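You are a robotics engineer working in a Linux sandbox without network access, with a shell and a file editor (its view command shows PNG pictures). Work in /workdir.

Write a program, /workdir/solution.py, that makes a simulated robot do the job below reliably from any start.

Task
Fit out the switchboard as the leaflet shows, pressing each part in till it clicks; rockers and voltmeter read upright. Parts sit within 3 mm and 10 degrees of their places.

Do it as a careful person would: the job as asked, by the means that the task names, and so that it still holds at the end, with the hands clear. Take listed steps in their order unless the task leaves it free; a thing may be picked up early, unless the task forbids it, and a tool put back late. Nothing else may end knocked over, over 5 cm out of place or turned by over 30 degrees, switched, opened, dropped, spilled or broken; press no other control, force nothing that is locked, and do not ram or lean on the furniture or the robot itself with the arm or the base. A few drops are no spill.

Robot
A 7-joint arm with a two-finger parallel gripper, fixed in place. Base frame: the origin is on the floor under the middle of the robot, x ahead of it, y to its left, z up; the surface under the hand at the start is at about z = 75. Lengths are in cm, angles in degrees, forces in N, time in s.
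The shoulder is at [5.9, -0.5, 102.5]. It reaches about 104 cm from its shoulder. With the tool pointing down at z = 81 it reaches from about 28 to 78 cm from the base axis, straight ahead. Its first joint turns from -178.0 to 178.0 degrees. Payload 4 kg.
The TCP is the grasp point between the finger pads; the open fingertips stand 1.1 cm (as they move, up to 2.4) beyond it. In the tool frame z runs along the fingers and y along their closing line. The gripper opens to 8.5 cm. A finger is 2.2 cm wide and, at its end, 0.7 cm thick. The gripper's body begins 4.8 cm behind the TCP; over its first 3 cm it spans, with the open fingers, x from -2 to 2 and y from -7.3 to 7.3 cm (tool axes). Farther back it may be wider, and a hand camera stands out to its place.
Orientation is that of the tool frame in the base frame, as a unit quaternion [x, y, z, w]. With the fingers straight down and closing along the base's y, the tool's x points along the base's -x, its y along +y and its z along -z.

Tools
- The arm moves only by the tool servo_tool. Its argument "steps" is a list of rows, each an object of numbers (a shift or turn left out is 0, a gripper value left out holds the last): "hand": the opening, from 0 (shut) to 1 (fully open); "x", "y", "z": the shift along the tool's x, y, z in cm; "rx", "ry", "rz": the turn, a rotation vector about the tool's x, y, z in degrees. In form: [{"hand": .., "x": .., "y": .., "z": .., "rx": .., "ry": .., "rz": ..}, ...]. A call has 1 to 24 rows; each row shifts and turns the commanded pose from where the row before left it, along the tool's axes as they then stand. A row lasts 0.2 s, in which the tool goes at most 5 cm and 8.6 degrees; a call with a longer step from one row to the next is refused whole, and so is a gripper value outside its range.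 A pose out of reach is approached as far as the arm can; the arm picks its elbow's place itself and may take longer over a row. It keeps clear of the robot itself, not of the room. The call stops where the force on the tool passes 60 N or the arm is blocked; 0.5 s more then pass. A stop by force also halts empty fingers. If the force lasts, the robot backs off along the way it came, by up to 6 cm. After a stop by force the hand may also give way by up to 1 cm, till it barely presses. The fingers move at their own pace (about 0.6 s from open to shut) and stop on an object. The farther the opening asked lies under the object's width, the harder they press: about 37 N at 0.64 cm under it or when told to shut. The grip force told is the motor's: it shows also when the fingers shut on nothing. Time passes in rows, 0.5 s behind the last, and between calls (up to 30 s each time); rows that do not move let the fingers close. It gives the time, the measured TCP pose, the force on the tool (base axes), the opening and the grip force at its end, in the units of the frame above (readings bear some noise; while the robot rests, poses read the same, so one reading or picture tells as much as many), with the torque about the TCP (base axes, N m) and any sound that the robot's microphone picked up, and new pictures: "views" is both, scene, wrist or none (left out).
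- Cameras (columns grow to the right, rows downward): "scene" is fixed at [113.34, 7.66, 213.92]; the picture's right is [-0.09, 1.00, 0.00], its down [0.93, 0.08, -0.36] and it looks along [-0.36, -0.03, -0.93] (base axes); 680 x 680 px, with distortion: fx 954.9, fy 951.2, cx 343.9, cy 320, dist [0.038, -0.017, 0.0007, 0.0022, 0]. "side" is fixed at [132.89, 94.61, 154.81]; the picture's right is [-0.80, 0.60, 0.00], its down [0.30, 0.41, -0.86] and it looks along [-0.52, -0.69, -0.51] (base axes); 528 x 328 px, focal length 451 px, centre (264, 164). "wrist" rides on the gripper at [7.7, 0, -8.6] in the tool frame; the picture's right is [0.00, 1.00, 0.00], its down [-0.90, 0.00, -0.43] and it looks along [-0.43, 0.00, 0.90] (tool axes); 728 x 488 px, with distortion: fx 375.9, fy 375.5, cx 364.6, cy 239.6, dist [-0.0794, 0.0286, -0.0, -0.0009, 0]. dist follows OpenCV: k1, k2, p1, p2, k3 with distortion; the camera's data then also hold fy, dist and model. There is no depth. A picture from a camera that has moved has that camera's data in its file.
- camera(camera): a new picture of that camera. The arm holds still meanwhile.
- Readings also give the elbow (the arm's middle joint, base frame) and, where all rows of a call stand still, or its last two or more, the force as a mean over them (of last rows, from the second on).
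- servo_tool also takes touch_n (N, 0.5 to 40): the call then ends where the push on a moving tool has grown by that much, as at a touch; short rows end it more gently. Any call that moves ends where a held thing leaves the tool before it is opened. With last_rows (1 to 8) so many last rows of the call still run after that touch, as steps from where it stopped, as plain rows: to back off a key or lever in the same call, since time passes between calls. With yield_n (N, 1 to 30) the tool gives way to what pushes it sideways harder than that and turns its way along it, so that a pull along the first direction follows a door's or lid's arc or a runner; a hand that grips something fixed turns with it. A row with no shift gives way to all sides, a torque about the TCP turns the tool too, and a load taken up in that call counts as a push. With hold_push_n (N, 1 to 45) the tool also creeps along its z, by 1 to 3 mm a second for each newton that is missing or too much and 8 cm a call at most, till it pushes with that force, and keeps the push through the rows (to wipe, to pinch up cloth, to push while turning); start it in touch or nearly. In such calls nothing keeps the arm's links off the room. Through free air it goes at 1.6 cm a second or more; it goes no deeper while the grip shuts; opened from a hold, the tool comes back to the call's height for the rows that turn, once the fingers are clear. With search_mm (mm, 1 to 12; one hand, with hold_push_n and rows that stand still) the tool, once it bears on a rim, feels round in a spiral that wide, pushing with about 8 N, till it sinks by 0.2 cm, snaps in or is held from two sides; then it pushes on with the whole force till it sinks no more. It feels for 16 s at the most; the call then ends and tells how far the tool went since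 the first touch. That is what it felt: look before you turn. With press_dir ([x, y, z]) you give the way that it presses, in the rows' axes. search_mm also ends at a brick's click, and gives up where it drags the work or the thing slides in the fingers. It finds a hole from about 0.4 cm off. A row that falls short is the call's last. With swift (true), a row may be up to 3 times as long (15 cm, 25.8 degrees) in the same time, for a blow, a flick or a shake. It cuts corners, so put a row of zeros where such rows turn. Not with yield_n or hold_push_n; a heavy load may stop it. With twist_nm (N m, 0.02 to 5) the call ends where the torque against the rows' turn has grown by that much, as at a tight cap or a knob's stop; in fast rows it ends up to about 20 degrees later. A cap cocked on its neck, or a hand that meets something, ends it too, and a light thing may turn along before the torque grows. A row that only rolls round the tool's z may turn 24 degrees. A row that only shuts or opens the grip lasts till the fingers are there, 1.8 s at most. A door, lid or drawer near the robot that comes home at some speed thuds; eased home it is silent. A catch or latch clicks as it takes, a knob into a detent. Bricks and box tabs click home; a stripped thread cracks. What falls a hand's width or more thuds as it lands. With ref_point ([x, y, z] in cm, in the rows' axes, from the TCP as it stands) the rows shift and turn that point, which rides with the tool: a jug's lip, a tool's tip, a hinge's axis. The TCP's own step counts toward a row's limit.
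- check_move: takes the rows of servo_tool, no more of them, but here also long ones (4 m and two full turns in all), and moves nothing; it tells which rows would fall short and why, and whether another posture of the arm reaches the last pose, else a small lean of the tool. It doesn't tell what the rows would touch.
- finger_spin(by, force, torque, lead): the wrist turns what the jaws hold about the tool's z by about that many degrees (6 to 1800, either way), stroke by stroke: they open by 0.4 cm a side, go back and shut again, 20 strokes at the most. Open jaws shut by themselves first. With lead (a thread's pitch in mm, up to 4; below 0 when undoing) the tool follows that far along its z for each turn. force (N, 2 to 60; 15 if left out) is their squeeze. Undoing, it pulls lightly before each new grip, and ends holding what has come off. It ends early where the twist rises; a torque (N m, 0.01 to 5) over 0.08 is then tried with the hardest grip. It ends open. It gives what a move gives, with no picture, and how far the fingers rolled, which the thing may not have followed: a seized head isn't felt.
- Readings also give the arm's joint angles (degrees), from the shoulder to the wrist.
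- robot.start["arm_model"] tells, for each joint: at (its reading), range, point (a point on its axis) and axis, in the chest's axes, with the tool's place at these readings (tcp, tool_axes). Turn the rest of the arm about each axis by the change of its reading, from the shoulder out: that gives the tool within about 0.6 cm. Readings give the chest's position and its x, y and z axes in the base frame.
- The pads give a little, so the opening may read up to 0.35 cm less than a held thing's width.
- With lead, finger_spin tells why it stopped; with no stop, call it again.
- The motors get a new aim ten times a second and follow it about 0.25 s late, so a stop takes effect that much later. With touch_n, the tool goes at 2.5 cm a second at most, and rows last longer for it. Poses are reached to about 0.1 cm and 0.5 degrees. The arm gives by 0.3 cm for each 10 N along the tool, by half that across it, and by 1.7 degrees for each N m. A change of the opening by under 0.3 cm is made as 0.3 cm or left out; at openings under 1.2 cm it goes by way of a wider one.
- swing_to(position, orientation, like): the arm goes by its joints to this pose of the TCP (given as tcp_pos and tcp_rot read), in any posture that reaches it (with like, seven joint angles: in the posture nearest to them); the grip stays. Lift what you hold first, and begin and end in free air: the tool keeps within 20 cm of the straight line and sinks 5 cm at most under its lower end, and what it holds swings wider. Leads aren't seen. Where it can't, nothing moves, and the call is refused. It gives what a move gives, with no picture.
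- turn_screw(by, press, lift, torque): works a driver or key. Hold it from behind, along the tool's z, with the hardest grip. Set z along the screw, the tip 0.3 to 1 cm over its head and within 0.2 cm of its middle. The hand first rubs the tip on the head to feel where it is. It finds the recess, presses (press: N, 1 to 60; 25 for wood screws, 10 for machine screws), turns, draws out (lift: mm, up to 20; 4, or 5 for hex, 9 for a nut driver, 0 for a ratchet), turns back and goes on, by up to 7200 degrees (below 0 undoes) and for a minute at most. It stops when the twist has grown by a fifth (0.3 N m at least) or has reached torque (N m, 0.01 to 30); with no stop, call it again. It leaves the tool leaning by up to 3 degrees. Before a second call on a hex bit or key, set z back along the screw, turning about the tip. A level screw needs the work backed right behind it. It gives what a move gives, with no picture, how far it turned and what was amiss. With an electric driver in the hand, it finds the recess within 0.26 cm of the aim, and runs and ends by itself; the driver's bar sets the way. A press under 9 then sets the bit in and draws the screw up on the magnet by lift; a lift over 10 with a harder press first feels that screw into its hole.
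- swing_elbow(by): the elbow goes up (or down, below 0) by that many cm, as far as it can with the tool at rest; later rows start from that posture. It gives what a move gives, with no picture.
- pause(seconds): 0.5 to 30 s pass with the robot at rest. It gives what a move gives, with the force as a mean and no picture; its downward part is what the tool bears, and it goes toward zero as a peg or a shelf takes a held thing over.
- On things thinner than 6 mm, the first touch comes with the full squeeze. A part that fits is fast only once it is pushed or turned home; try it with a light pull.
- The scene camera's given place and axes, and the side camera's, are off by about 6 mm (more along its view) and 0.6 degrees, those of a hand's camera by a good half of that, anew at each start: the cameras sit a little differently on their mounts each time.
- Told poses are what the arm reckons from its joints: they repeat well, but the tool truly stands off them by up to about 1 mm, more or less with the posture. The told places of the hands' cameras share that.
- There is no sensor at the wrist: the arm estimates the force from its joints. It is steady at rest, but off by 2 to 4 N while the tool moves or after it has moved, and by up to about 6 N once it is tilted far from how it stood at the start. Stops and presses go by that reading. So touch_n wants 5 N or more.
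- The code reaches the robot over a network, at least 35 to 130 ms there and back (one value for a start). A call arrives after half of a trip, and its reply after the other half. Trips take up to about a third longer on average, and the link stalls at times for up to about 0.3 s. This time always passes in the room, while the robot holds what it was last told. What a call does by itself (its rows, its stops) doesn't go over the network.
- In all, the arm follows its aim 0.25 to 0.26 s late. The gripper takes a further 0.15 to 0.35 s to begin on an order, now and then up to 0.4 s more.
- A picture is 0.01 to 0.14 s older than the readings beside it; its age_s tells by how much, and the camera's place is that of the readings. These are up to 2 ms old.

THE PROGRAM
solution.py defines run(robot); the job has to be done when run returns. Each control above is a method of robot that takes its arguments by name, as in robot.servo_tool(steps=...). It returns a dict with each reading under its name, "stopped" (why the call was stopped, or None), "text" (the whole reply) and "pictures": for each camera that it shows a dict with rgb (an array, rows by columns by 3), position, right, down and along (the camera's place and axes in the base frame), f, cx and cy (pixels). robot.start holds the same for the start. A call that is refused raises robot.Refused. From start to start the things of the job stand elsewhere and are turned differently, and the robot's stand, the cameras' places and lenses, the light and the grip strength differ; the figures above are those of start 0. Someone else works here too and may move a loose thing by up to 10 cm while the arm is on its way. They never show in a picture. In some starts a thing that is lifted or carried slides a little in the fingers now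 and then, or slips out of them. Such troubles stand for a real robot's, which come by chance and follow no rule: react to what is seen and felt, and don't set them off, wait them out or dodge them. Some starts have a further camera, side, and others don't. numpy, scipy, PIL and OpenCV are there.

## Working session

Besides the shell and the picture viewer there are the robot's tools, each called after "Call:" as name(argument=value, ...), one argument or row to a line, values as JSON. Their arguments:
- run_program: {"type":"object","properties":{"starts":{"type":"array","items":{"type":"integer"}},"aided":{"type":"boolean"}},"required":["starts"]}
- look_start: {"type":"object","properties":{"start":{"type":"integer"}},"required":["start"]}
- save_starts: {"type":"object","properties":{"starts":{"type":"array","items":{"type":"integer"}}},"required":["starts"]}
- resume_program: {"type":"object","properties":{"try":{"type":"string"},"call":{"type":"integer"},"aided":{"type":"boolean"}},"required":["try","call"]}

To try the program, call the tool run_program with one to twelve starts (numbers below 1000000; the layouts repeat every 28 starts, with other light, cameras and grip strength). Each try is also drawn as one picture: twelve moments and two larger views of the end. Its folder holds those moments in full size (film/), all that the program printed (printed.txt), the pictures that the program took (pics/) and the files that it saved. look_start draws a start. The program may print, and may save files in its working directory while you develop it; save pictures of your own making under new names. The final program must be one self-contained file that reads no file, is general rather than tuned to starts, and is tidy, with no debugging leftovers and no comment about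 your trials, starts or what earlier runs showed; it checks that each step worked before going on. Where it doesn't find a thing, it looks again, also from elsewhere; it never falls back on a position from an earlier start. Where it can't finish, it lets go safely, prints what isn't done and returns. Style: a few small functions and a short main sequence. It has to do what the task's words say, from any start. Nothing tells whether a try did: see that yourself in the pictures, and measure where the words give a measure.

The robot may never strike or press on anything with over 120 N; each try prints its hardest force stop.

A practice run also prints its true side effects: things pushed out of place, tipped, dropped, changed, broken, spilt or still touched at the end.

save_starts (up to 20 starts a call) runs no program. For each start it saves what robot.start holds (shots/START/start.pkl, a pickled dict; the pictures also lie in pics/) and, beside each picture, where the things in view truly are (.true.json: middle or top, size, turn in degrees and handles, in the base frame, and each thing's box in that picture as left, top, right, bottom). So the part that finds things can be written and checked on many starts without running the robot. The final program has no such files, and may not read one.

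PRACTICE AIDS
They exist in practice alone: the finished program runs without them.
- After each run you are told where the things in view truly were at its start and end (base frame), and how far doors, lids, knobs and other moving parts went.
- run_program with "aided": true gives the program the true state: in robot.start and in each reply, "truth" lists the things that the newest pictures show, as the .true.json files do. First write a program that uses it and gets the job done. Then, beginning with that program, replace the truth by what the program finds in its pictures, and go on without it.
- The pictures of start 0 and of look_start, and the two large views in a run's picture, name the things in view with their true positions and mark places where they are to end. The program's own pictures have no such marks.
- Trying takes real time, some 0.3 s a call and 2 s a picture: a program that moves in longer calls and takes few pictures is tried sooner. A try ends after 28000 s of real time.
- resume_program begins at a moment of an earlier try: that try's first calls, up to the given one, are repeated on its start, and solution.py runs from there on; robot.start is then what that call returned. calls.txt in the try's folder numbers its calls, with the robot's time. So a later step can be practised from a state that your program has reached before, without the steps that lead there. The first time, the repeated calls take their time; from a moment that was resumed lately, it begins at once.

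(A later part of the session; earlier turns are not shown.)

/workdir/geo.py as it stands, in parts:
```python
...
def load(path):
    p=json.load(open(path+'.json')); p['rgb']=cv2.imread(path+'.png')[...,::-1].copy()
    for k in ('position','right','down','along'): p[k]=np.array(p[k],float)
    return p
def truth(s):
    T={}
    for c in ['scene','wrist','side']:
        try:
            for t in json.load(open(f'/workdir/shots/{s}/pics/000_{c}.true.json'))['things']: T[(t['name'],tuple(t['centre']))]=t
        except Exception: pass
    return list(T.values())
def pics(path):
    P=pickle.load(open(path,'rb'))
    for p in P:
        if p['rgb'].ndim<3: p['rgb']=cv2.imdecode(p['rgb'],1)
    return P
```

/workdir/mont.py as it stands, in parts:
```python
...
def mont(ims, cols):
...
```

```bash
cd /workdir && cat dev/tl.py dev/dims.py dev/fitdims.py dev/srch.py dev/t1.py geo.py mont.py
```

```text
import sys,glob; sys.path.insert(0,'/workdir')
from geo import pics,truth,load; from mont import mont
import pickle,time
for f in sorted(glob.glob('/workdir/src/*.py')): exec(compile(open(f).read(),f,'exec'))
np.set_printoptions(precision=2,suppress=True,linewidth=170)
def draw(view,pieces,T,centre=None,size=(130,120),k=2.5,img=None):
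    c=view.project(T[:3,3] if centre is None else centre); src=view.rgb if img is None else np.dstack([img]*3)
    im=cv2.getRectSubPix(np.clip(src*230,0,255).astype(np.uint8),size,tuple(map(float,c)))[...,::-1]
    im=cv2.resize(im,None,fx=k,fy=k,interpolation=cv2.INTER_CUBIC)
    for paint,P,u,n in outline(view,pieces,T):
        for q in (u-c+(np.array(size)-1)/2+.5)*k-.5: cv2.circle(im,tuple(int(round(z*4)) for z in q),3,(255,0,255),-1,cv2.LINE_AA,2)
    return im
def rocker_pieces(colour,m=(2.06,3.6,1.8,2.5,4.4,.3,2.3,3.8,.95,1.5,1.3)):
    bw,bl,bh,fw,fl,fh,pw,pl,lo,hi,k=m
    paddle=np.vstack([slab(pw,pl,fh),slab(pw,0,lo,at=(0,-pl/2)),slab(pw,0,hi,at=(0,k)),slab(pw,0,hi,at=(0,pl/2))])
    return [('black',np.vstack([slab(bw,bl,.15-bh,0),slab(bw-.3,bl-.3,-bh)])),(colour,slab(fw,fl,0,fh)),(colour,paddle)]
def volt_pieces(m=(2.9,1.75,3.7,1.2,3.5)):
    d,h,D,H,dd=m
    return [('black',np.vstack([disc(d,.15-h,0),disc(d-.3,-h)])),('metal',disc(D,0,H)),('white',disc(dd,H+.01))]
def outlet_pieces(m=(2.9,1.75,3.7,1.2)):
    d,h,D,H=m
    return [('black',np.vstack([disc(d,.15-h,0),disc(d-.3,-h)])),('black',disc(D,0,H))]
def cap_pieces(m=(2.0,.8,3.3,1.1)):
    d,h,D,H=m
    return [('red',np.vstack([disc(d,.15-h,0),disc(d-.3,-h)])),('red',np.vstack([disc(D,0,H-.1),disc(D-.2,H)]))]
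exec(open('/workdir/dev/tl.py').read()); exec(open('/workdir/dev/dims.py').read())
from scipy.optimize import minimize
def tipz(gap): return -3.3+math.sqrt(5.75**2-(gap/2-.57)**2)
def prisms(gap):
    h,tip=gap/2,tipz(gap)
    knuckle=(3.06+3.17*math.cos(math.radians(46*(1-gap/8.5)-7)),-8.35+3.17*math.sin(math.radians(46*(1-gap/8.5)-7)))
    return [(1.1,[(h,tip),(h+.7,tip),(h+.7,tip-3.75),(h,tip-3.75)]),
     (.7,[(h+.7,tip-.6),(h+1.2,tip-1),(h+1.5,tip-3.2),(h+.7,tip-3.2)]),
     (1.35,[(h+.7,tip-3),(h+1.6,tip-3.1),(h+3.1,tip-4.8),(h+3,tip-5.6),(h+.2,tip-5),(h+.2,tip-3.8)]),
     (1.95,[(h+.2,tip-4),(h+1.3,tip-4),(2,-8),(.7,-7.6)]),
     (.9,[(h+3.15,tip-5),(knuckle[0]+.7,knuckle[1]),(3,-9),(h+1.5,tip-5)])]
def hv(p,mount):
    v=View(p,mount); v.free[440:]=0
    for w,poly in prisms(p['gap']):
        for s in (-1,1): v.cover(v.free,apply(p['tool'],[(x,s*y,z) for x in (-w,w) for y,z in poly]),0,4)
    return v
CASE=[('light',np.vstack([disc(2,0,at=(a*11.5,b*9.5)) for a in (-1,1) for b in (-1,1)]))]
CASE+=[('dark',disc(2.96,.001,at=(x,6.8))) for x in (-5,5)]
for k in range(-2,3): CASE+=[('dark',slab(2.12,3.67,.001,at=(4.4*k,.4))),('dark',slab(.76,2.06,.001,at=(4.4*k,-6.4)))]
def calibrate(views,T,mount=np.eye(4)):
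    for reach in (16,12,8,5,3,2):
        A,b=[],[]
        for v in views:
            v.camera=v.told@mount; P,G,o=edge_equations(v,CASE,T,reach); C=v.camera[:3,:3]
            A.append(np.hstack([twist_rows(P,G,T[:3,3])@ON_TABLE,-twist_rows((P-v.eye)@C,G@C,0)])); b.append(o)
        x=robust_solve(np.vstack(A),np.concatenate(b),reach/3,30)
        T=twisted(T,ON_TABLE@x[:3]); mount=mount@twisted(np.eye(4),x[3:])
    for v in views: v.camera=v.told@mount
    return T,mount
def setup(s):
    P=pics(f'runs/006_start{s}/pics.pkl'); c=[t for t in truth(s) if t['name']=='switchboard case'][0]
    V=[hv(p,np.eye(4)) for p in P if p['tag']=='case']
    T,m=calibrate(V,pose([*c['centre'][:2],79],turn(Z,c['yaw'])))
    return P,V,T,m,c
if __name__=='__main__':
  for s in (5,6,11,13,24,27):
    t0=time.time(); P,V,T,m,c=setup(s)
    print(s,T[:3,3],round(heading(T[:3,0]),2),c['centre'],c['yaw'],m[:3,3],rotation_vector(m[:3,:3]),[round(support([v],CASE,T),2) for v in V],round(time.time()-t0,1))
    print('   ',*[(refine([v],CASE,T,UPRIGHT,(3,2))-T)[:3,3] for v in V])
GRAIN = 6
def sphere(count):
    z = np.linspace(1, -1, count); a = np.arange(count) * math.pi * (3 - math.sqrt(5))
    return np.c_[np.sqrt(1 - z * z) * np.cos(a), np.sqrt(1 - z * z) * np.sin(a), z]
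def facing(z):
    return turn(unit(np.cross(Z, z) + 1e-9 * X), angle(Z, z))
_T={}
def stencils(pieces,spins):
    key=(id(pieces))
    if key in _T: return _T[key]
    turns=[facing(z)@turn(Z,s) for z in sphere(64 if len(spins)>1 else 160) for s in spins]
    middle=pieces[-1][1].mean(0); out=[]
    for R in turns:
        label=np.zeros((144,144,3),np.uint8)
        for paint,c in back_to_front(pieces,1000*R[2,2]):
            uv=((c-middle)@R.T)[:,:2]*4*GRAIN+71.5
            cv2.fillConvexPoly(label,cv2.convexHull(uv.round().astype(np.int32)),(0,255,0) if paint=='black' else (255,0,0))
        out.append(cv2.resize(label,(36,36),interpolation=cv2.INTER_AREA)[...,:2].transpose(2,0,1).ravel()/255)
    _T[key]=np.array(turns),np.array(out,np.float32),middle
    return _T[key]
def guesses(view,pieces,spins,spot,floor=75.45):
    turns,S,middle=stencils(pieces,spins)
    frame=pose(spot,facing(unit(view.eye-spot)))
    maps=np.stack([view.patch((2*view.paint(p)-1)*view.free,frame,(9,9),1/GRAIN) for p in (pieces[-1][0],'black')])
    W=np.lib.stride_tricks.sliding_window_view(maps,(2,36,36))[0]
    sc=W.reshape(-1,2*36*36)@S.T
    kept=[]
    for k in np.argsort(-sc.max(0))[:60]:
        R=frame[:3,:3]@turns[k]
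        if all(max(angle(R[:,i],T[:3,i]) for i in ((1,2) if len(spins)>1 else (2,)))>35 for T in kept) and len(kept)<5:
            row,col=divmod(sc[:,k].argmax(),19)
            T=pose(apply(frame,[(col-9)/GRAIN,(row-9)/GRAIN,0])-R@middle,R)
            low=min(apply(T,c)[:,2].min() for _,c in pieces); ray=view.eye-T[:3,3]
            kept.append(shifted(T,ray*(floor-low)/ray[2]))
    return kept
exec(open('/workdir/dev/fitdims.py').read().split("if __name__")[0]); exec(open('/workdir/dev/srch.py').read())
from scipy.optimize import least_squares
SH={c+' rocker':(rocker_pieces(c),range(0,360,24)) for c in ('green','white','blue','red','yellow')}
SH['round voltmeter']=(volt_pieces(),[0]);SH['black power outlet']=(outlet_pieces(),[0]);SH['red outlet cap']=(cap_pieces(),[0])
ims=[];F=[]
for s in (5,6,11,13,24,27):
    P,V,C,m,c=setup(s)
    for n,(pc,sp) in SH.items():
        ps=[p for p in P if p['tag']==n]; vs=[hv(p,m) for p in ps]
        t=[t for t in ps[0]['truth'] if t['name']==n][0]; t0=time.time()
        G=[refine(vs,pc,g) for g in guesses(vs[0],pc,sp,np.array(t['centre'])+[.5,-.4,.2])]
        sc=[support(vs,pc,g) for g in G]; T=G[int(np.argmax(sc))]
        A=np.vstack([c for _,c in pc]); mid=apply(T,(A.min(0)+A.max(0))/2)
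        print(s,n[:12].ljust(12),np.array(sc),mid-t['centre'],round(angle(T[:3,2],Z)),t['tilt'],round(wrap(heading(T[:3,0])-t['yaw'])) if len(sp)>1 else '',round(time.time()-t0,1))
        F.append((s,n,vs,T))
        if s in (5,6,11): ims.append(draw(vs[1],pc,T))
cv2.imwrite('v/a.png',mont(ims,6))
def dims(sel,make,m0,free):
    m=np.array(m0,float); items=[list(f) for f in F if sel in f[1]]
    for it in range(3):
        H=np.eye(len(free))*100; g=np.zeros(len(free))
        for f in items:
            mk=lambda m:make(f[1].split()[0],m) if sel=='rocker' else make(m)
            f[3]=T=refine(f[2],mk(m),f[3],reaches=(3,2)); A=[];b=[]
            for v in f[2]:
                Pp,G,o=edge_equations(v,mk(m),T,3); L=apply(inv(T),Pp); cols=[]
                allc=np.vstack([c for _,c in mk(m)])
                # displacement of outline points: interpolate from nearest model edge
                ia,ib=np.triu_indices(len(allc),1); pid=np.concatenate([[i]*len(c) for i,(_,c) in enumerate(mk(m))]); ok=pid[ia]==pid[ib]; ia,ib=ia[ok],ib[ok]
                E=allc[ib]-allc[ia]; tt=np.clip(((L[:,None]-allc[ia])*E).sum(2)/((E*E).sum(1)+1e-12),0,1); e=norm(allc[ia]+tt[...,None]*E-L[:,None],axis=2).argmin(1); tt=tt[np.arange(len(e)),e][:,None]
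                for k in free:
                    m2=m.copy(); m2[k]+=.01; D=(np.vstack([c for _,c in mk(m2)])-allc)/.01
                    cols.append((((D[ia[e]]*(1-tt)+D[ib[e]]*tt)@T[:3,:3].T)*G).sum(1))
                A.append(np.c_[twist_rows(Pp,G,T[:3,3]),np.array(cols).T]); b.append(o)
            A=np.vstack(A);b=np.concatenate(b);ok=np.isfinite(b);A=A[ok];b=b[ok];w=1/(1+(b/1.5)**2)**2
            N=(A.T*w)@A; N[:6,:6]+=np.eye(6); r=(A.T*w)@b; Kk=N[6:,:6]@inv(N[:6,:6]); H+=N[6:,6:]-Kk@N[:6,6:]; g+=r[6:]-Kk@r[:6]
        m[free]+=np.linalg.solve(H,g)
    print(sel,m)
dims('rocker',rocker_pieces,(2.06,3.6,1.8,2.5,4.4,.3,2.3,3.8,.95,1.5,1.3),list(range(11)))
dims('volt',volt_pieces,(2.9,1.75,3.7,1.2,3.5),list(range(5)))
dims('power',outlet_pieces,(2.9,1.75,3.7,1.2),list(range(4)))
dims('cap',cap_pieces,(2.0,.8,3.3,1.1),list(range(4)))
import numpy as np, cv2, json, pickle
def proj(p,P):
    P=np.asarray(P,float); d=P-np.asarray(p['position'])
    z=d@np.asarray(p['along']); x=d@np.asarray(p['right'])/z; y=d@np.asarray(p['down'])/z
    k1,k2,p1,p2,k3=p.get('dist',[0]*5)
    r=x*x+y*y; g=1+k1*r+k2*r*r+k3*r**3
    xd=x*g+2*p1*x*y+p2*(r+2*x*x); yd=y*g+p1*(r+2*y*y)+2*p2*x*y
    return np.stack([p['f']*xd+p['cx'],p.get('fy',p['f'])*yd+p['cy']],-1)
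def ortho(p,c,ex,ey,w,h,s):
    u,v=np.meshgrid((np.arange(int(w*s))+.5)/s-w/2,(np.arange(int(h*s))+.5)/s-h/2)
    P=np.asarray(c)+u[...,None]*np.asarray(ex)+v[...,None]*np.asarray(ey)
    q=proj(p,P).astype(np.float32)
    return cv2.remap(p['rgb'],q[...,0],q[...,1],cv2.INTER_CUBIC)
def load(path):
    p=json.load(open(path+'.json')); p['rgb']=cv2.imread(path+'.png')[...,::-1].copy()
    for k in ('position','right','down','along'): p[k]=np.array(p[k],float)
    return p
def truth(s):
    T={}
    for c in ['scene','wrist','side']:
        try:
            for t in json.load(open(f'/workdir/shots/{s}/pics/000_{c}.true.json'))['things']: T[(t['name'],tuple(t['centre']))]=t
        except Exception: pass
    return list(T.values())
def pics(path):
    P=pickle.load(open(path,'rb'))
    for p in P:
        if p['rgb'].ndim<3: p['rgb']=cv2.imdecode(p['rgb'],1)
    return P
import sys, cv2, numpy as np
def mont(ims, cols):
    h=max(i.shape[0] for i in ims); w=max(i.shape[1] for i in ims)
    rows=(len(ims)+cols-1)//cols
    o=np.zeros((rows*h,cols*w,3),np.uint8)
    for k,i in enumerate(ims):
        if i.ndim==2: i=cv2.cvtColor(i,cv2.COLOR_GRAY2BGR)
        o[k//cols*h:k//cols*h+i.shape[0],k%cols*w:k%cols*w+i.shape[1]]=i
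    return o
```

```bash
cd /workdir && cat dev/base.py dev/base2.py dev/e3.py
```

```text
import pickle, time
import cv2
import numpy as np
from scipy.spatial.transform import Rotation as Rot
np.set_printoptions(precision=2, suppress=True, linewidth=150)
SHOULDER = np.array([6.0, 0.0, 102.5])
UPPER, FORE, HAND = 42.08, 31.43, 30.95
UP = np.array([0., 0., 1.])
def unit(v): v = np.asarray(v, float); return v / np.linalg.norm(v)
def turn(axis, deg): return Rot.from_rotvec(np.radians(deg) * np.asarray(axis, float)).as_matrix()
def pose(p=(0, 0, 0), R=np.eye(3)):
    T = np.eye(4); T[:3, :3] = R; T[:3, 3] = p; return T
def apply(T, P): return np.asarray(P, float) @ T[:3, :3].T + T[:3, 3]
inv = np.linalg.inv
def shifted(T, d): return pose(T[:3, 3] + np.asarray(d, float), T[:3, :3])
def down(yaw, tilt=0):
    return turn(UP, yaw) @ turn([0, 1, 0], -tilt) @ np.diag([1., -1, -1])
def joints(T):
    w = T[:3, 3] - HAND * T[:3, 2] - SHOULDER
    d = np.linalg.norm(w)
    q1 = np.degrees(np.arctan2(w[1], w[0]))
    q4 = np.degrees(np.arccos(np.clip((d * d - UPPER**2 - FORE**2) / (2 * UPPER * FORE), -1, 1)))
    q2 = np.degrees(np.arccos(w[2] / d) - np.arctan2(FORE * np.sin(np.radians(q4)), UPPER + FORE * np.cos(np.radians(q4))))
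    M = (turn(UP, q1) @ turn([0, 1, 0], q2 + q4)).T @ T[:3, :3] @ np.diag([-1., -1, 1])
    a, b, c = Rot.from_matrix(M).as_euler('ZYZ', degrees=True)
    return np.array([q1, q2, 0, q4, -a, b, -c])
class Arm:
    def __init__(s, robot): s.robot = robot; s.r = robot.start; s.pics = []
    @property
    def T(s): return pose(s.r['tcp_pos'], Rot.from_quat(s.r['tcp_rot']).as_matrix())
    def rows(s, A, B, step=4.5, deg=8, hand=None):
        D = inv(A) @ B; rv = Rot.from_matrix(D[:3, :3]).as_rotvec(degrees=True)
        n = int(max(1, np.ceil(np.linalg.norm(D[:3, 3]) / step), np.ceil(np.linalg.norm(rv) / deg)))
        out = []
        for k in range(n):
            d = Rot.from_rotvec(rv * k / n, degrees=True).as_matrix().T @ D[:3, 3] / n
            row = dict(zip(('x', 'y', 'z', 'rx', 'ry', 'rz'), map(float, [*d, *(rv / n)])))
            if hand is not None: row['hand'] = hand
            out.append(row)
        return out
    def line(s, B, step=4.5, hand=None, **kw):
        rows = s.rows(s.T, B, step, hand=hand)
        for i in range(0, len(rows), 24):
            s.r = s.robot.servo_tool(steps=rows[i:i + 24], **kw)
            if s.r['stopped']: print('stopped', s.r['stopped']); break
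        return s.r
    def swing(s, B):
        s.r = s.robot.swing_to(position=B[:3, 3].tolist(), orientation=Rot.from_matrix(B[:3, :3]).as_quat().tolist(), like=joints(B).tolist())
    def grip(s, gap):
        s.r = s.robot.servo_tool(steps=[{'hand': float(np.clip(gap / 8.5, 0, 1))}]); return s.r
    def snap(s, cam='wrist'):
        r = s.robot.camera(camera=cam); p = r['pictures'][cam]; p['tool'] = s.T; p['gap'] = s.r['finger_gap']; p['truth'] = r.get('truth'); s.pics.append(p); return p
    def err(s, B):
        D = inv(s.T) @ B; return B[:3, 3] - s.T[:3, 3], Rot.from_matrix(D[:3, :3]).as_rotvec(degrees=True)
    def save(s, name='pics.pkl'): pickle.dump(s.pics, open(name, 'wb'))
def view(target, yaw, tilt, dist, off=0):
    R = down(yaw, tilt)
    along = R @ unit([-.4311 + off, 0, .9022])
    return pose(np.asarray(target) - dist * along - R @ [7.7, 0, -8.6], R)
from scipy.optimize import least_squares
from scipy.ndimage import map_coordinates
def proj(p,P):
    P=np.asarray(P,float); d=P-np.asarray(p['position'])
    z=d@np.asarray(p['along']); x=d@np.asarray(p['right'])/z; y=d@np.asarray(p['down'])/z
    k1,k2,p1,p2,k3=p.get('dist',[0]*5)
    r=x*x+y*y; g=1+k1*r+k2*r*r+k3*r**3
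    xd=x*g+2*p1*x*y+p2*(r+2*x*x); yd=y*g+p1*(r+2*y*y)+2*p2*x*y
    return np.stack([p['f']*xd+p['cx'],p.get('fy',p['f'])*yd+p['cy']],-1)
def cam(p,d):
    C=np.column_stack([p['right'],p['down'],p['along']]); q=dict(p)
    q['position']=p['position']+C@d[:3]; C=C@Rot.from_rotvec(d[3:6],degrees=True).as_matrix()
    q['right'],q['down'],q['along']=C.T; return q
def rect(cx,cy,w,h,n=6):
    t=np.linspace(-.35,.35,n); o=np.ones(n)*.5
    U=np.vstack([np.c_[t,o],np.c_[t,-o],np.c_[o,t],np.c_[-o,t]]); N=np.repeat([[0,1],[0,-1],[1,0],[-1,0]],n,0)
    return U*[w,h]+[cx,cy],N
def case_model(m=(5,6.8,2.96,4.4,.4,2.12,3.67,-6.41,.76,2.06,25,21.03)):
    Q=[];N=[]
    a=np.linspace(0,2*np.pi,24,endpoint=False); c=np.c_[np.cos(a),np.sin(a)]
    for s in (-1,1): Q.append(c*m[2]/2+[s*m[0],m[1]]);N.append(c)
    for k in range(-2,3):
        for cy,w,h in (m[4:7],m[7:10]):
            q,n=rect(k*m[3],cy,w,h);Q.append(q);N.append(n)
    q,n=rect(0,0,m[10],m[11],30);Q.append(q);N.append(-n)
    Q=np.vstack(Q);N=np.vstack(N)
    return np.c_[Q,np.zeros(len(Q))],np.c_[N,np.zeros(len(Q))]
def fit_case(P,x,free,radii=(14,8,4,2,2)):
    x=np.array(x,float); Q0,N0=case_model()
    def world(x):
        T=pose(x[6:9],turn(UP,x[9])); return apply(T,Q0),N0@T[:3,:3].T
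    for r in radii:
        Q,N=world(x); obs=[]
        for p in P:
            c=cam(p,x); u=proj(c,Q); n=proj(c,Q+N*.01)-u; t=proj(c,Q+np.cross(UP,N)*.01)-u; t/=np.linalg.norm(t,axis=1)[:,None]
            n-=t*(n*t).sum(1)[:,None]; n/=np.linalg.norm(n,axis=1)[:,None]
            s=np.arange(-r,r+.1,.25); g=cv2.GaussianBlur(p['rgb'][...,0].astype(np.float32),(0,0),.7)
            S=u[:,None]+s[None,:,None]*n[:,None]
            d=map_coordinates(g,[S[...,1]+n[:,None,1]*.7,S[...,0]+n[:,None,0]*.7],order=3)-map_coordinates(g,[S[...,1]-n[:,None,1]*.7,S[...,0]-n[:,None,0]*.7],order=3)
            k=d.argmax(1); ok=(d.max(1)>15)&(k>0)&(k<len(s)-1)&(u[:,0]>8)&(u[:,0]<720)&(u[:,1]>8)&((u[:,1]<265)|((abs(u[:,0]-364)<120)&(u[:,1]<480)&(p['gap']>8)))
            obs.append((ok,S[np.arange(len(k)),k],n))
        def res(y):
            z=x.copy(); z[free]=y
            Q,_=world(z); return np.concatenate([((proj(cam(p,z),Q[ok])-h[ok])*n[ok]).sum(1) for p,(ok,h,n) in zip(P,obs)])
        f=least_squares(res,x[free],loss='cauchy',f_scale=r/4); x[free]=f.x
    return x,np.median(abs(f.fun)),len(f.fun)
def brief(r):
    t=[l for l in r['text'].split('\n') if not l.startswith(('clock','tcp_','contact_','ft_','finger_','grasp_','joint','elbow','chest','truth'))]
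    return f"t={r['clock']} p={r['tcp_pos']} F={r['contact_force']} gap={r['finger_gap']} g={r['grasp_force']} {' | '.join(t)[:400]}"
def tipz(gap): return 1.1+np.sqrt(5.75**2-(3.7-(8.54-gap)/2)**2)-4.4
def azim(p): return np.degrees(np.arctan2(p[1],p[0]-6))
def reach(T): return np.linalg.norm(T[:3,3]-HAND*T[:3,2]-SHOULDER)
def run(robot):
    a=Arm(robot); t0=time.time()
    TR={}
    for t in robot.start['truth']: TR.setdefault(t['name'],[]).append(t)
    a.line(shifted(a.T,[0,0,6]))
    c=TR['switchboard case'][0]; c0=np.array([*c['centre'][:2],79.0]); az=azim(c0)
    rad=turn(UP,az)[:,0]; tan=turn(UP,az)[:,1]
    a.swing(pose(SHOULDER+48*rad+[0,0,3],down(az,10)))
    def snap(tag,cam='wrist'): p=a.snap(cam); p['tag']=tag; return p
    snap('scene','scene')
    def aim(p,dist,dyaw=0,side=0,tilts=(25,32,40,48),off=.15):
        for tilt in tilts:
            B=view(p,azim(p)+dyaw,tilt,dist,off); B=shifted(B,side*B[:3,1])
            if reach(B)<71: break
        a.line(B)
    for dyaw,side in ((0,-7),(50,0),(0,7),(-50,0)):
        aim(c0-3*rad+side*tan,25,dyaw); snap('case')
    names=[n for n in TR if 'rocker' in n and 'board' not in n or 'outlet' in n or 'volt' in n]
    m=np.mean([TR[n][0]['centre'] for n in names],0)
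    for s in (-7,7): aim(m,33,0,s); snap('survey')
    for n in names:
        for s in (-4.5,4.5): aim(TR[n][0]['centre'],19.5,0,s); snap(n)
    aim(c0,30)
    b=TR['blue breaker'][0]['centre']
    for s in (-7,7): aim(b,33,0,s); snap('survey2')
    for s in (-4.5,4.5): aim(b,19.5,0,s); snap('breakers')
    t=TR['clear breaker cover'][0]; d=turn(UP,t['yaw'])[:,0]
    for e in (-1,1):
        aim(np.array(t['centre'])+e*8*d,20); snap('cover')
    for p in a.pics: p['rgb']=cv2.imencode('.png',p['rgb'])[1]
    a.save(); print(time.time()-t0)
```

```bash
cd /workdir && cat > /tmp/m.py <<'E'
import sys; sys.path.insert(0,'/workdir')
from geo import *; from mont import mont
ims=[]
for s in (0,2,6,10,13,27):
    p=load(f'shots/{s}/pics/000_scene'); ims.append(cv2.resize(p['rgb'][...,::-1],(600,600),interpolation=cv2.INTER_AREA))
cv2.imwrite('v/a.png',mont(ims,3))
for t in truth(0): print(t)
E
python /tmp/m.py; cat runs/005_start4/printed.txt | cut -c1-420 | head -30
```

```text
{'name': 'switchboard case', 'centre': [63.0, 2.5, 77.3], 'size': [25.0, 21.0, 4.7], 'yaw': -7.0, 'tilt': 0, 'foot_top_z': [75.0, 79.7], 'box': [218, 163, 321, 227]}
{'name': 'round voltmeter', 'centre': [61.1, -27.0, 77.4], 'size': [3.7, 3.7, 3.0], 'yaw': -101.0, 'tilt': 0, 'foot_top_z': [75.9, 78.8], 'box': [218, 147, 228, 159]}
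{'name': 'black power outlet', 'centre': [59.6, -34.7, 77.4], 'size': [3.7, 3.7, 3.0], 'yaw': -148.0, 'tilt': 0, 'foot_top_z': [75.9, 78.8], 'box': [210, 138, 221, 149]}
{'name': 'red outlet cap', 'centre': [69.7, -18.0, 76.8], 'size': [3.3, 3.3, 1.9], 'yaw': -98.0, 'tilt': 0, 'foot_top_z': [75.9, 77.8], 'box': [211, 168, 221, 176]}
{'name': 'green rocker', 'centre': [52.4, -24.8, 77.1], 'size': [2.5, 4.4, 3.3], 'yaw': -107.0, 'tilt': 82, 'foot_top_z': [75.7, 78.6], 'box': [241, 145, 253, 155]}
{'name': 'white rocker', 'centre': [50.9, -30.2, 77.1], 'size': [2.5, 4.4, 3.3], 'yaw': 79.0, 'tilt': 82, 'foot_top_z': [75.7, 78.6], 'box': [236, 137, 248, 148]}
{'name': 'blue rocker', 'centre': [51.7, -13.9, 76.8], 'size': [2.5, 4.4, 3.3], 'yaw': 110.0, 'tilt': 49, 'foot_top_z': [74.7, 78.8], 'box': [259, 155, 273, 169]}
{'name': 'red rocker', 'centre': [61.9, -19.2, 77.1], 'size': [2.5, 4.4, 3.3], 'yaw': -153.0, 'tilt': 82, 'foot_top_z': [75.7, 78.6], 'box': [226, 158, 240, 169]}
{'name': 'yellow rocker', 'centre': [47.4, -35.1, 77.1], 'size': [2.5, 4.4, 3.3], 'yaw': 88.0, 'tilt': 82, 'foot_top_z': [75.7, 78.6], 'box': [236, 130, 248, 139]}
{'name': 'orange breaker', 'centre': [57.3, 34.8, 77.5], 'size': [0.7, 2.0, 3.3], 'yaw': 90.0, 'tilt': 0, 'foot_top_z': [75.9, 79.2], 'box': [356, 232, 363, 241]}
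{'name': 'orange breaker', 'centre': [57.3, 26.0, 77.5], 'size': [0.7, 2.0, 3.3], 'yaw': 90.0, 'tilt': 0, 'foot_top_z': [75.9, 79.2], 'box': [332, 216, 339, 224]}
{'name': 'red breaker', 'centre': [57.3, 21.6, 77.5], 'size': [0.7, 2.0, 3.3], 'yaw': 90.0, 'tilt': 0, 'foot_top_z': [75.9, 79.2], 'box': [322, 209, 328, 217]}
{'name': 'red breaker', 'centre': [57.3, 39.2, 77.5], 'size': [0.7, 2.0, 3.3], 'yaw': 90.0, 'tilt': 0, 'foot_top_z': [75.9, 79.2], 'box': [368, 241, 376, 250]}
{'name': 'blue breaker', 'centre': [57.3, 30.4, 77.5], 'size': [0.7, 2.0, 3.3], 'yaw': 90.0, 'tilt': 0, 'foot_top_z': [75.9, 79.2], 'box': [344, 224, 351, 233]}
{'name': 'clear breaker cover', 'centre': [48.8, 30.4, 77.3], 'size': [23.3, 3.8, 2.8], 'yaw': 90.0, 'tilt': 0, 'foot_top_z': [75.9, 78.7], 'box': [335, 196, 406, 246]}
{'name': 'switchboard leaflet', 'centre': [32.3, -1.3, 88.3], 'size': [42.0, 19.3, 26.5], 'yaw': 92.0, 'tilt': 0, 'foot_top_z': [75.0, 101.5], 'box': [273, 73, 402, 200]}
[ 0.   -0.01  0.  ] 3.928698094937849
[ 0.03  0.04 -0.01] 9.402010898937128
[-0.01  0.02  0.02] 8.416707012250045
[ 0.    0.01 -0.02] 2.7520519951360116
[0.137, 0.358, -0.326, -0.063, 0.242, -0.492, 60.99, -2.446, 79.0, 90.731] 0.24589756525106216 1464
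[0.006, -0.002, -0.0, -0.007] 0.01 373
[0.019, 0.003, 0.008, -0.011] 0.02 373
[-0.017, -0.0, -0.015, -0.011] 0.02 358
[-0.003, -0.009, -0.005, -0.004] 0.02 357
[-0.015, 0.002, -0.021, 0.014] 0.23 378
[-0.008, -0.001, -0.011, 0.012] 0.23 378
[-0.003, 0.002, 0.011, 0.009] 0.21 355
[-0.007, 0.003, 0.013, -0.003] 0.24 356
===== round voltmeter
  err [ 0.01 -0.06 -0.06] [ 0.   -0.11 -0.23]
t=36.8 p=[58.01, -30.96, 80.25] F=[0.6, 2.2, 0.2] gap=3.67 g=39.9 mean force: [0.84, 1.61, -0.02]
  err [0.11 0.02 0.08] [-0.    0.11 -0.27]
 bottom on panel at 83.40572029270102 home at 81.50572029270101
stopped stopped in row 9: the force on the tool changed by as much as was asked; the commanded pose now lies on the row's line, as far along as the tool got
t=44.3 p=[54.29, -7.53, 81.76] F=[-0.8, 0.2, 0.7] gap=3.67 g=39.8 stopped in row 9: the force on the tool changed by as much as was asked; the commanded pose now lies on the row's line, as far along as the tool got
t=54.2 p=[54.2, -7.54, 81.59] F=[2.5, 1.9, -0.8] gap=3.67 g=39.4 mean force: [-0.91, 1.73, 6.98] | the tool went since the first touch: [-0.1, -0.02, -0.14] | heard: snap | stopped in row 5: it sank and bears again, or is held from two sides; the commanded pose is now the measured one
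t=55.6 p=[54.2, -7.54, 81.59] F=[1.8, 1.3, -0.3] gap=4.96 g=0.0 mean force: [1.9, 1.37, -0.31]
  TRUE [([54.2, -7.5, 78.8], 92.0, 0)]
===== black power outlet
  err [ 0.05 -0.03  0.08] [-0.11  0.23  0.2 ]
t=63.0 p=[63.46, -21.38, 80.14] F=[0.9, 1.2, 0.0] gap=3.67 g=40.1 mean force: [0.8, 1.19, 0.07]
  err [-0.02  0.06  0.03] [ 0.11  0.46 -0.39]
 bottom on panel at 83.40572029270102 home at 81.50572029270101
stopped stopped in row 9: the force on the tool changed by as much as was asked; the commanded pose now lies on the row's line, as far along as the tool got
t=70.8 p=[54.15, 2.51, 81.67] F=[1.6, 1.1, 0.1] gap=3.67 g=40.8 stopped in row 9: the force on the tool changed by as much as was asked; the commanded pose now lies on the row's line, as far along as the tool got
```

View /workdir/v/a.png

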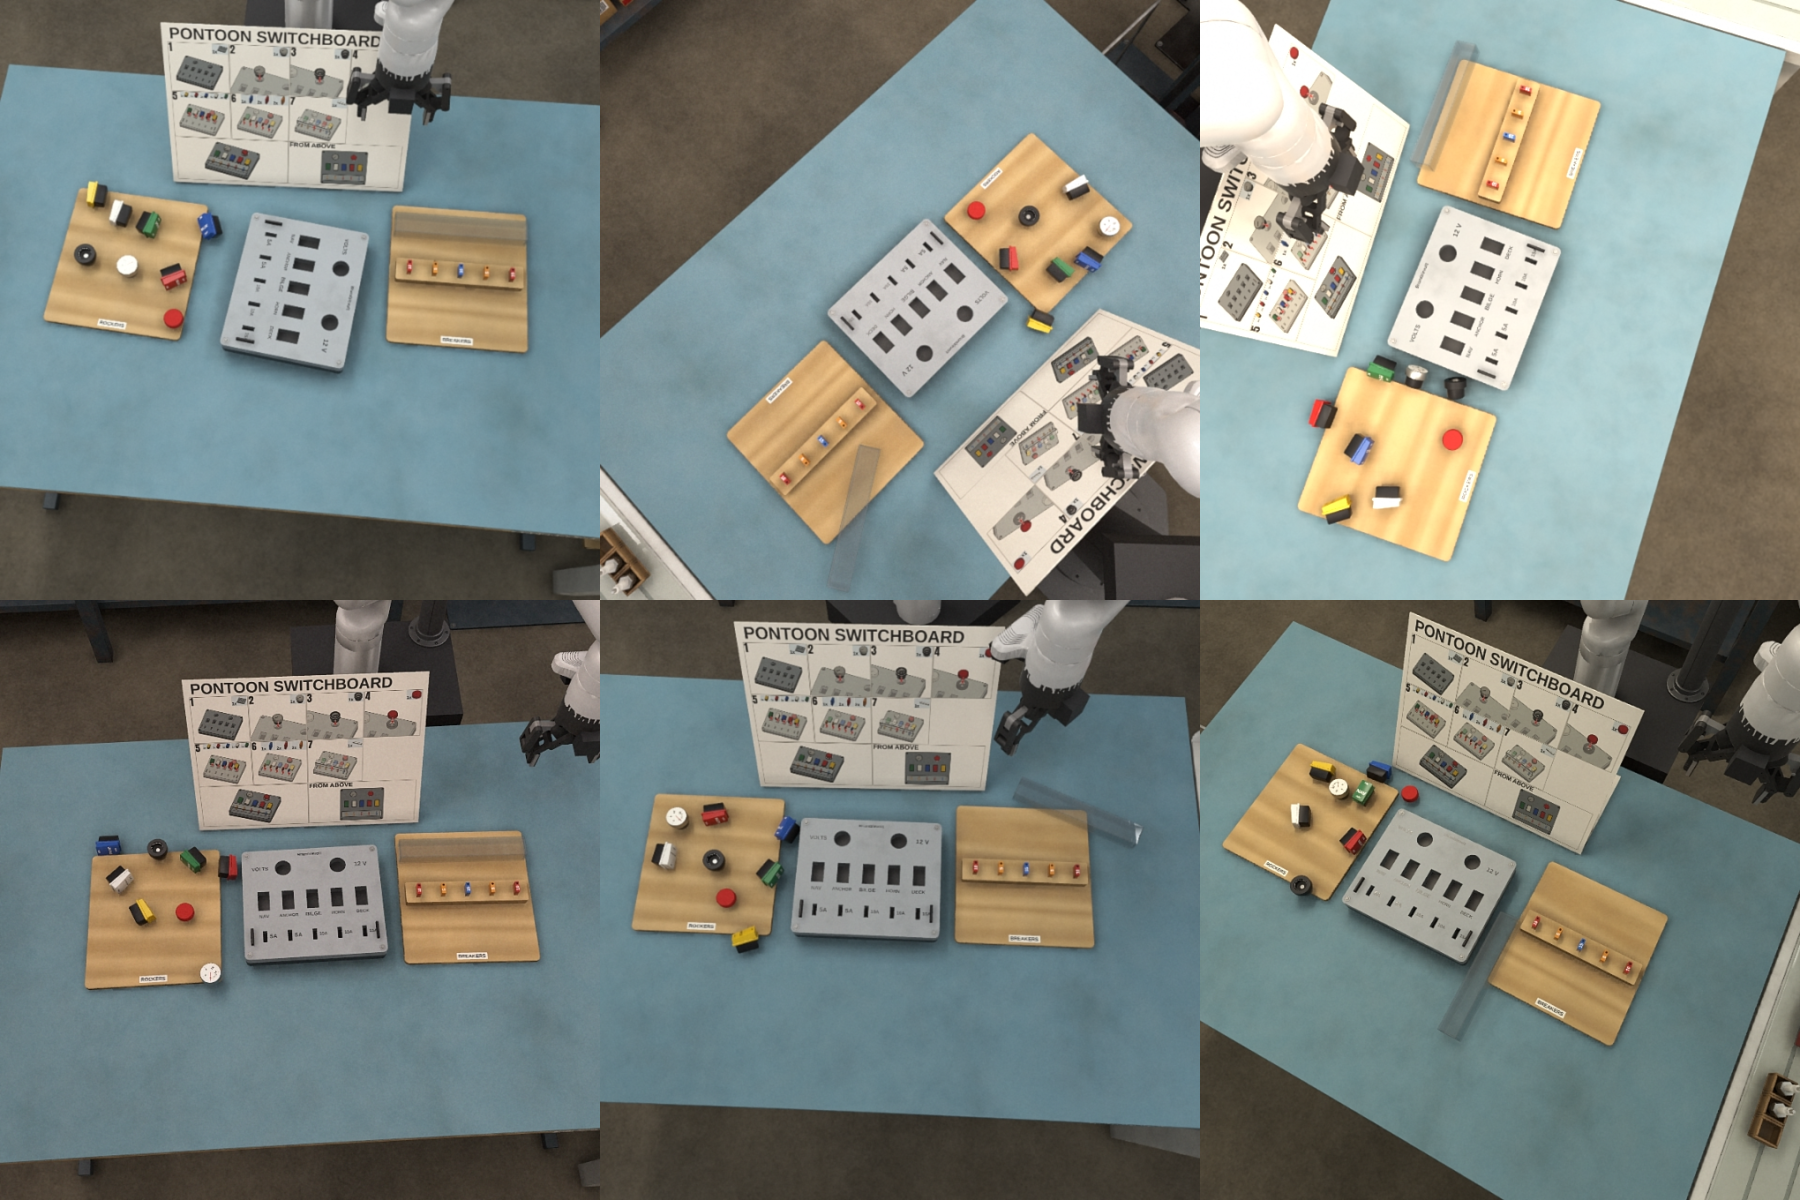

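```bash
cd /workdir && grep -n "yaw" dev/e2.py | cut -c1-220; cat > /tmp/m.py <<'E'
exec(open('/workdir/dev/tl.py').read())
for s in range(28):
    d=pickle.load(open(f'shots/{s}/start.pkl','rb'))
    if s==0: print(d.keys())
    T={t['name']:t for t in truth(s)}
    c=T['switchboard case']; l=T['switchboard leaflet']
    print(s,[d[k] for k in d if 'chest' in k and 'pos' in k],d['tcp_pos'],c['centre'],c['yaw'],l['centre'][:2],l['yaw'])
P=pics('runs/005_start4/pics.pkl')
ims=[P[i]['rgb'][...,::-1] for i in list(range(8+28,8+42))]
cv2.imwrite('v/a.png',mont([ims[i] for i in (0,1,3,4,5,6,7,8,10,11,12,13)],3)[:,:])
E
python /tmp/m.py
```

```text
8:    for yaw,tilt in ((0,20),(90,0),(0,0),(-90,0)):
9:        a.line(view(c0,yaw,tilt,25,.2)); p=a.snap(); a.r=robot.pause(seconds=1); q=a.snap()
11:    x,e,n=fit_case(a.pics[1::2],[0]*6+c0+[c['yaw']],[0,1,2,3,4,5,6,7,9]); print(np.round(x,3).tolist(),e,n)
18:        r=robot.camera(camera='scene'); print('  TRUE',[(t['centre'],t['yaw'],t['tilt']) for t in r['truth'] if t['name']==name])
19:    def do(name,t,hole,width,depth,height,sink,yawoff):
21:        top=t['foot_top_z'][1]; yaw=t['yaw']+yawoff
22:        if abs((yaw+180)%360-180)>100: yaw+=180; yawoff+=180
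24:        G=pose([*t['centre'][:2],z],down(yaw))
28:        H=pose(apply(C,[*hole,0])+[0,0,height-depth+tipz(width)],down(x[9]+yawoff))
dict_keys(['stopped', 'text', 'clock', 'tcp_pos', 'tcp_rot', 'contact_force', 'ft_torque', 'finger_gap', 'grasp_force', 'joint angles', 'elbow', 'chest position', 'chest axes', 'pictures', 'arm_model'])
0 [[-0.02, 0.0, 102.49]] [44.52, 15.7, 106.17] [63.0, 2.5, 77.3] -7.0 [32.3, -1.3] 92.0
1 [[-0.0, -0.01, 102.48]] [45.65, -5.63, 110.26] [59.0, -12.6, 77.3] 170.0 [31.8, -11.8] 89.0
2 [[-0.01, -0.02, 102.49]] [27.2, -36.53, 103.43] [50.7, -53.1, 77.3] 45.0 [25.8, -32.0] 45.0
3 [[0.01, -0.01, 102.48]] [18.86, -32.56, 109.71] [51.6, -48.5, 77.3] 45.0 [24.0, -28.1] 46.0
4 [[0.02, 0.01, 102.49]] [52.05, 0.34, 102.27] [61.0, -2.5, 77.3] 90.0 [32.5, 3.6] 88.0
5 [[-0.01, -0.01, 102.49]] [49.32, -22.87, 102.65] [49.5, -51.8, 77.3] -33.0 [26.6, -25.1] 45.0
6 [[0.01, -0.02, 102.49]] [44.33, 12.12, 110.44] [61.8, 8.3, 77.3] 87.0 [32.4, 12.2] 93.0
7 [[-0.01, -0.01, 102.47]] [41.3, -20.21, 108.23] [63.0, -7.7, 77.3] 88.0 [31.9, -8.7] 88.0
8 [[0.01, 0.0, 102.49]] [53.48, -6.29, 102.78] [63.0, 3.4, 77.3] -180.0 [31.5, 2.5] 90.0
9 [[0.02, -0.01, 102.49]] [51.9, -16.04, 100.96] [60.8, 4.8, 77.3] 90.0 [31.1, -7.4] 89.0Traceback (most recent call last):
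  File "/tmp/m.py", line 6, in <module>
    c=T['switchboard case']; l=T['switchboard leaflet']
                               ~^^^^^^^^^^^^^^^^^^^^^^^
KeyError: 'switchboard leaflet'
```

View /workdir/v/a.png

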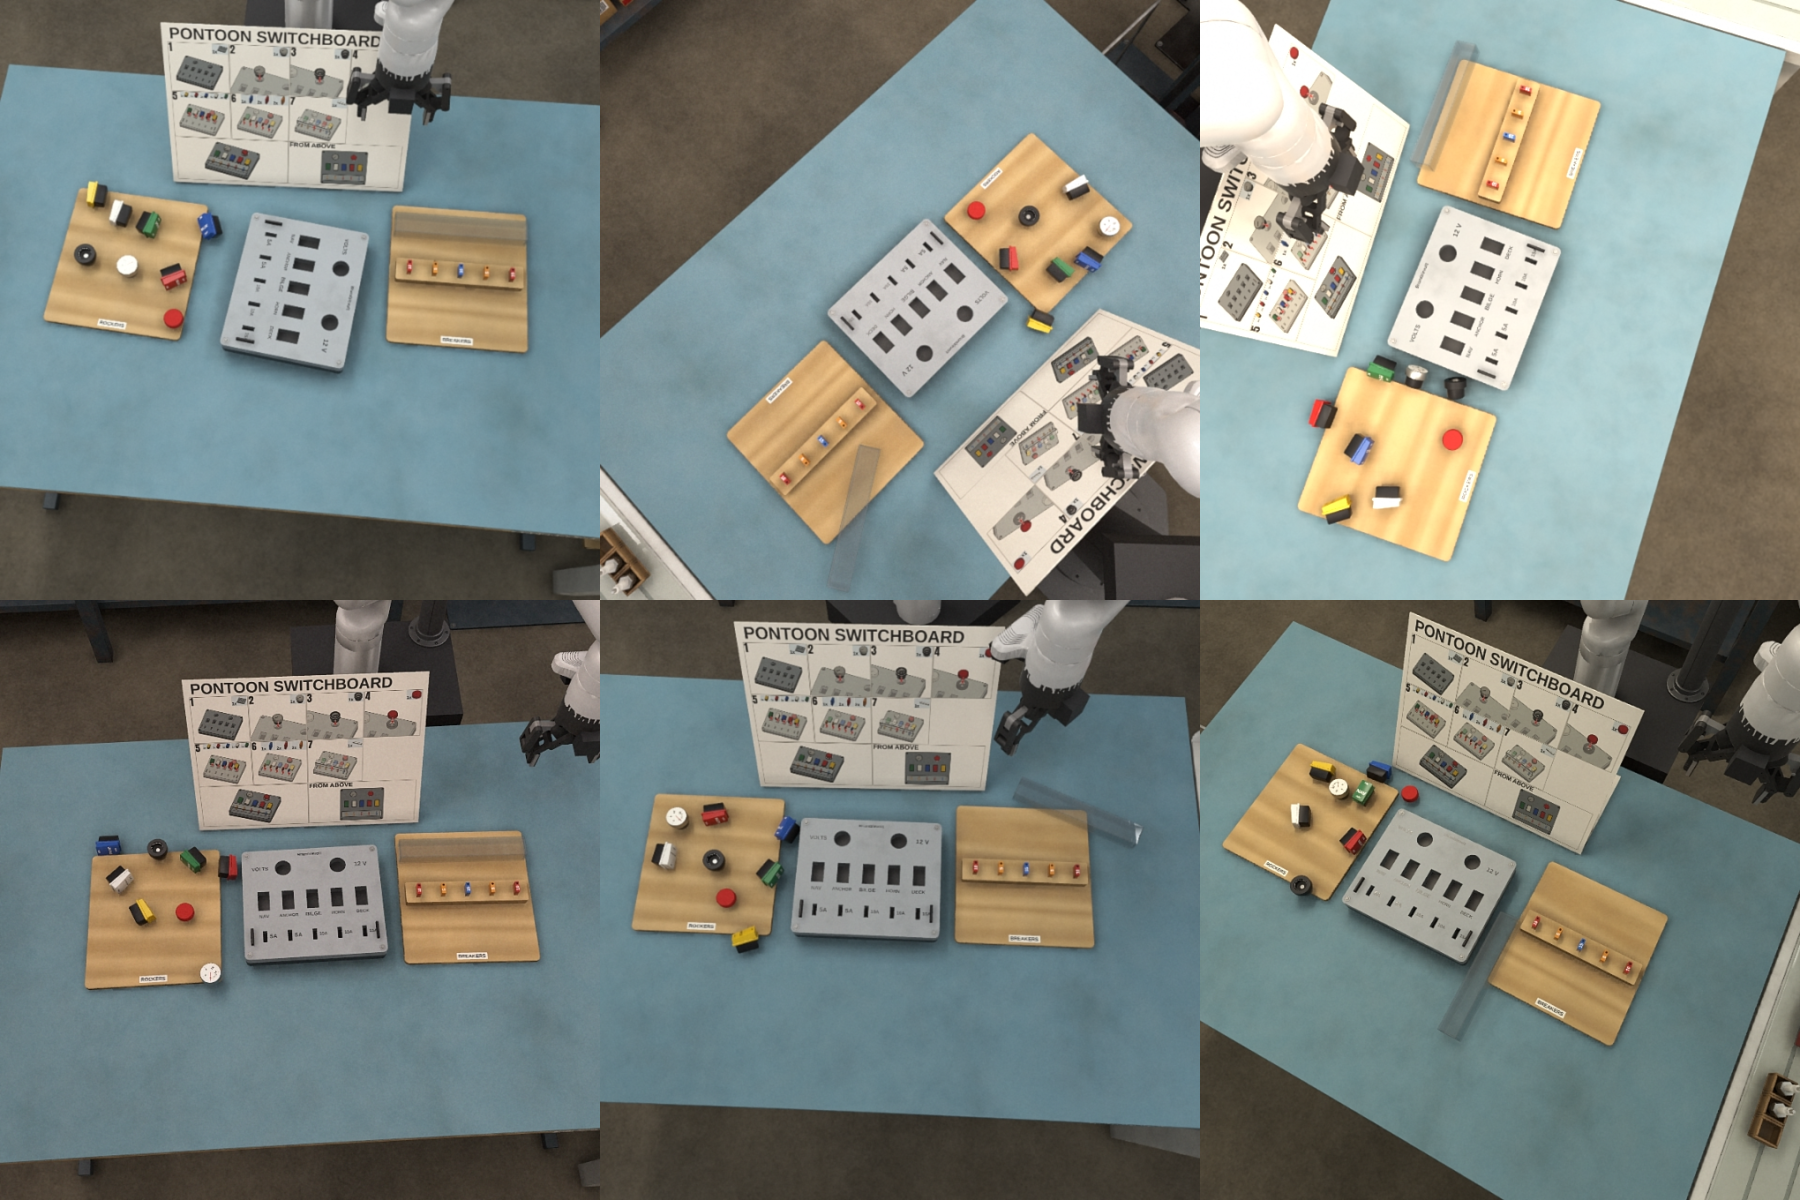

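```bash
cd /workdir && cat > /tmp/m.py <<'E'
exec(open('/workdir/dev/tl.py').read())
for s in range(10,28):
    d=pickle.load(open(f'shots/{s}/start.pkl','rb'))
    T={t['name']:t for t in truth(s)}
    c=T['switchboard case']; l=T.get('switchboard leaflet',{'centre':[0,0],'yaw':0})
    print(s,d['chest position'][2],d['tcp_pos'],c['centre'][:2],c['yaw'],l['centre'][:2],l['yaw'])
P=pics('runs/005_start4/pics.pkl')
ims=[P[i]['rgb'][100:,124:604,::-1] for i in list(range(8+28,8+42))]
cv2.imwrite('v/b.png',mont([ims[i] for i in (0,3,4,5,7,10,11,12,13)],3))
E
python /tmp/m.py
```

```text
10 102.48 [47.11, 27.1, 105.09] [58.3, -12.1] 90.0 [0, 0] 0
11 102.46 [50.6, -19.85, 105.33] [62.4, -6.6] 89.0 [31.5, -7.5] 90.0
12 102.5 [37.0, -27.31, 109.41] [64.3, -2.9] -101.0 [31.5, -2.5] 90.0
13 102.48 [50.42, -20.28, 102.17] [44.9, -48.4] 45.0 [0, 0] 0
14 102.49 [45.24, -7.06, 104.97] [66.5, 3.0] -161.0 [31.4, 4.3] 88.0
15 102.46 [49.24, -18.39, 104.79] [67.1, -6.2] -164.0 [31.5, -7.5] 90.0
16 102.48 [43.56, 14.6, 103.95] [69.0, -1.4] 172.0 [31.5, -0.6] 90.0
17 102.48 [52.72, -13.21, 102.88] [48.5, -52.0] 45.0 [30.3, -28.9] 44.0
18 102.48 [45.93, -2.41, 104.77] [53.1, -53.4] 127.0 [0, 0] 0
19 102.49 [45.06, 6.48, 107.01] [68.3, 9.3] -88.0 [31.1, 12.4] 89.0
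20 102.48 [43.92, -13.66, 104.93] [62.0, 3.6] 90.0 [31.4, -7.3] 88.0
21 102.47 [0.2, -46.01, 104.66] [37.0, -52.7] 142.0 [17.5, -34.1] 46.0
22 102.48 [44.46, -27.61, 109.13] [42.4, -45.7] -52.0 [24.1, -27.6] 45.0
23 102.48 [27.05, -37.13, 105.63] [46.5, -51.8] 48.0 [33.7, -26.2] 42.0
24 102.47 [43.93, 13.6, 108.14] [57.5, -2.1] 11.0 [31.5, -2.5] 90.0
25 102.48 [39.62, -24.83, 111.29] [61.9, 1.0] -95.0 [31.5, 2.5] 90.0
26 102.49 [45.86, -3.26, 109.82] [56.6, -44.4] 145.0 [31.1, -20.5] 45.0
27 102.48 [37.65, 27.72, 109.74] [60.0, -8.1] 91.0 [0, 0] 0
```

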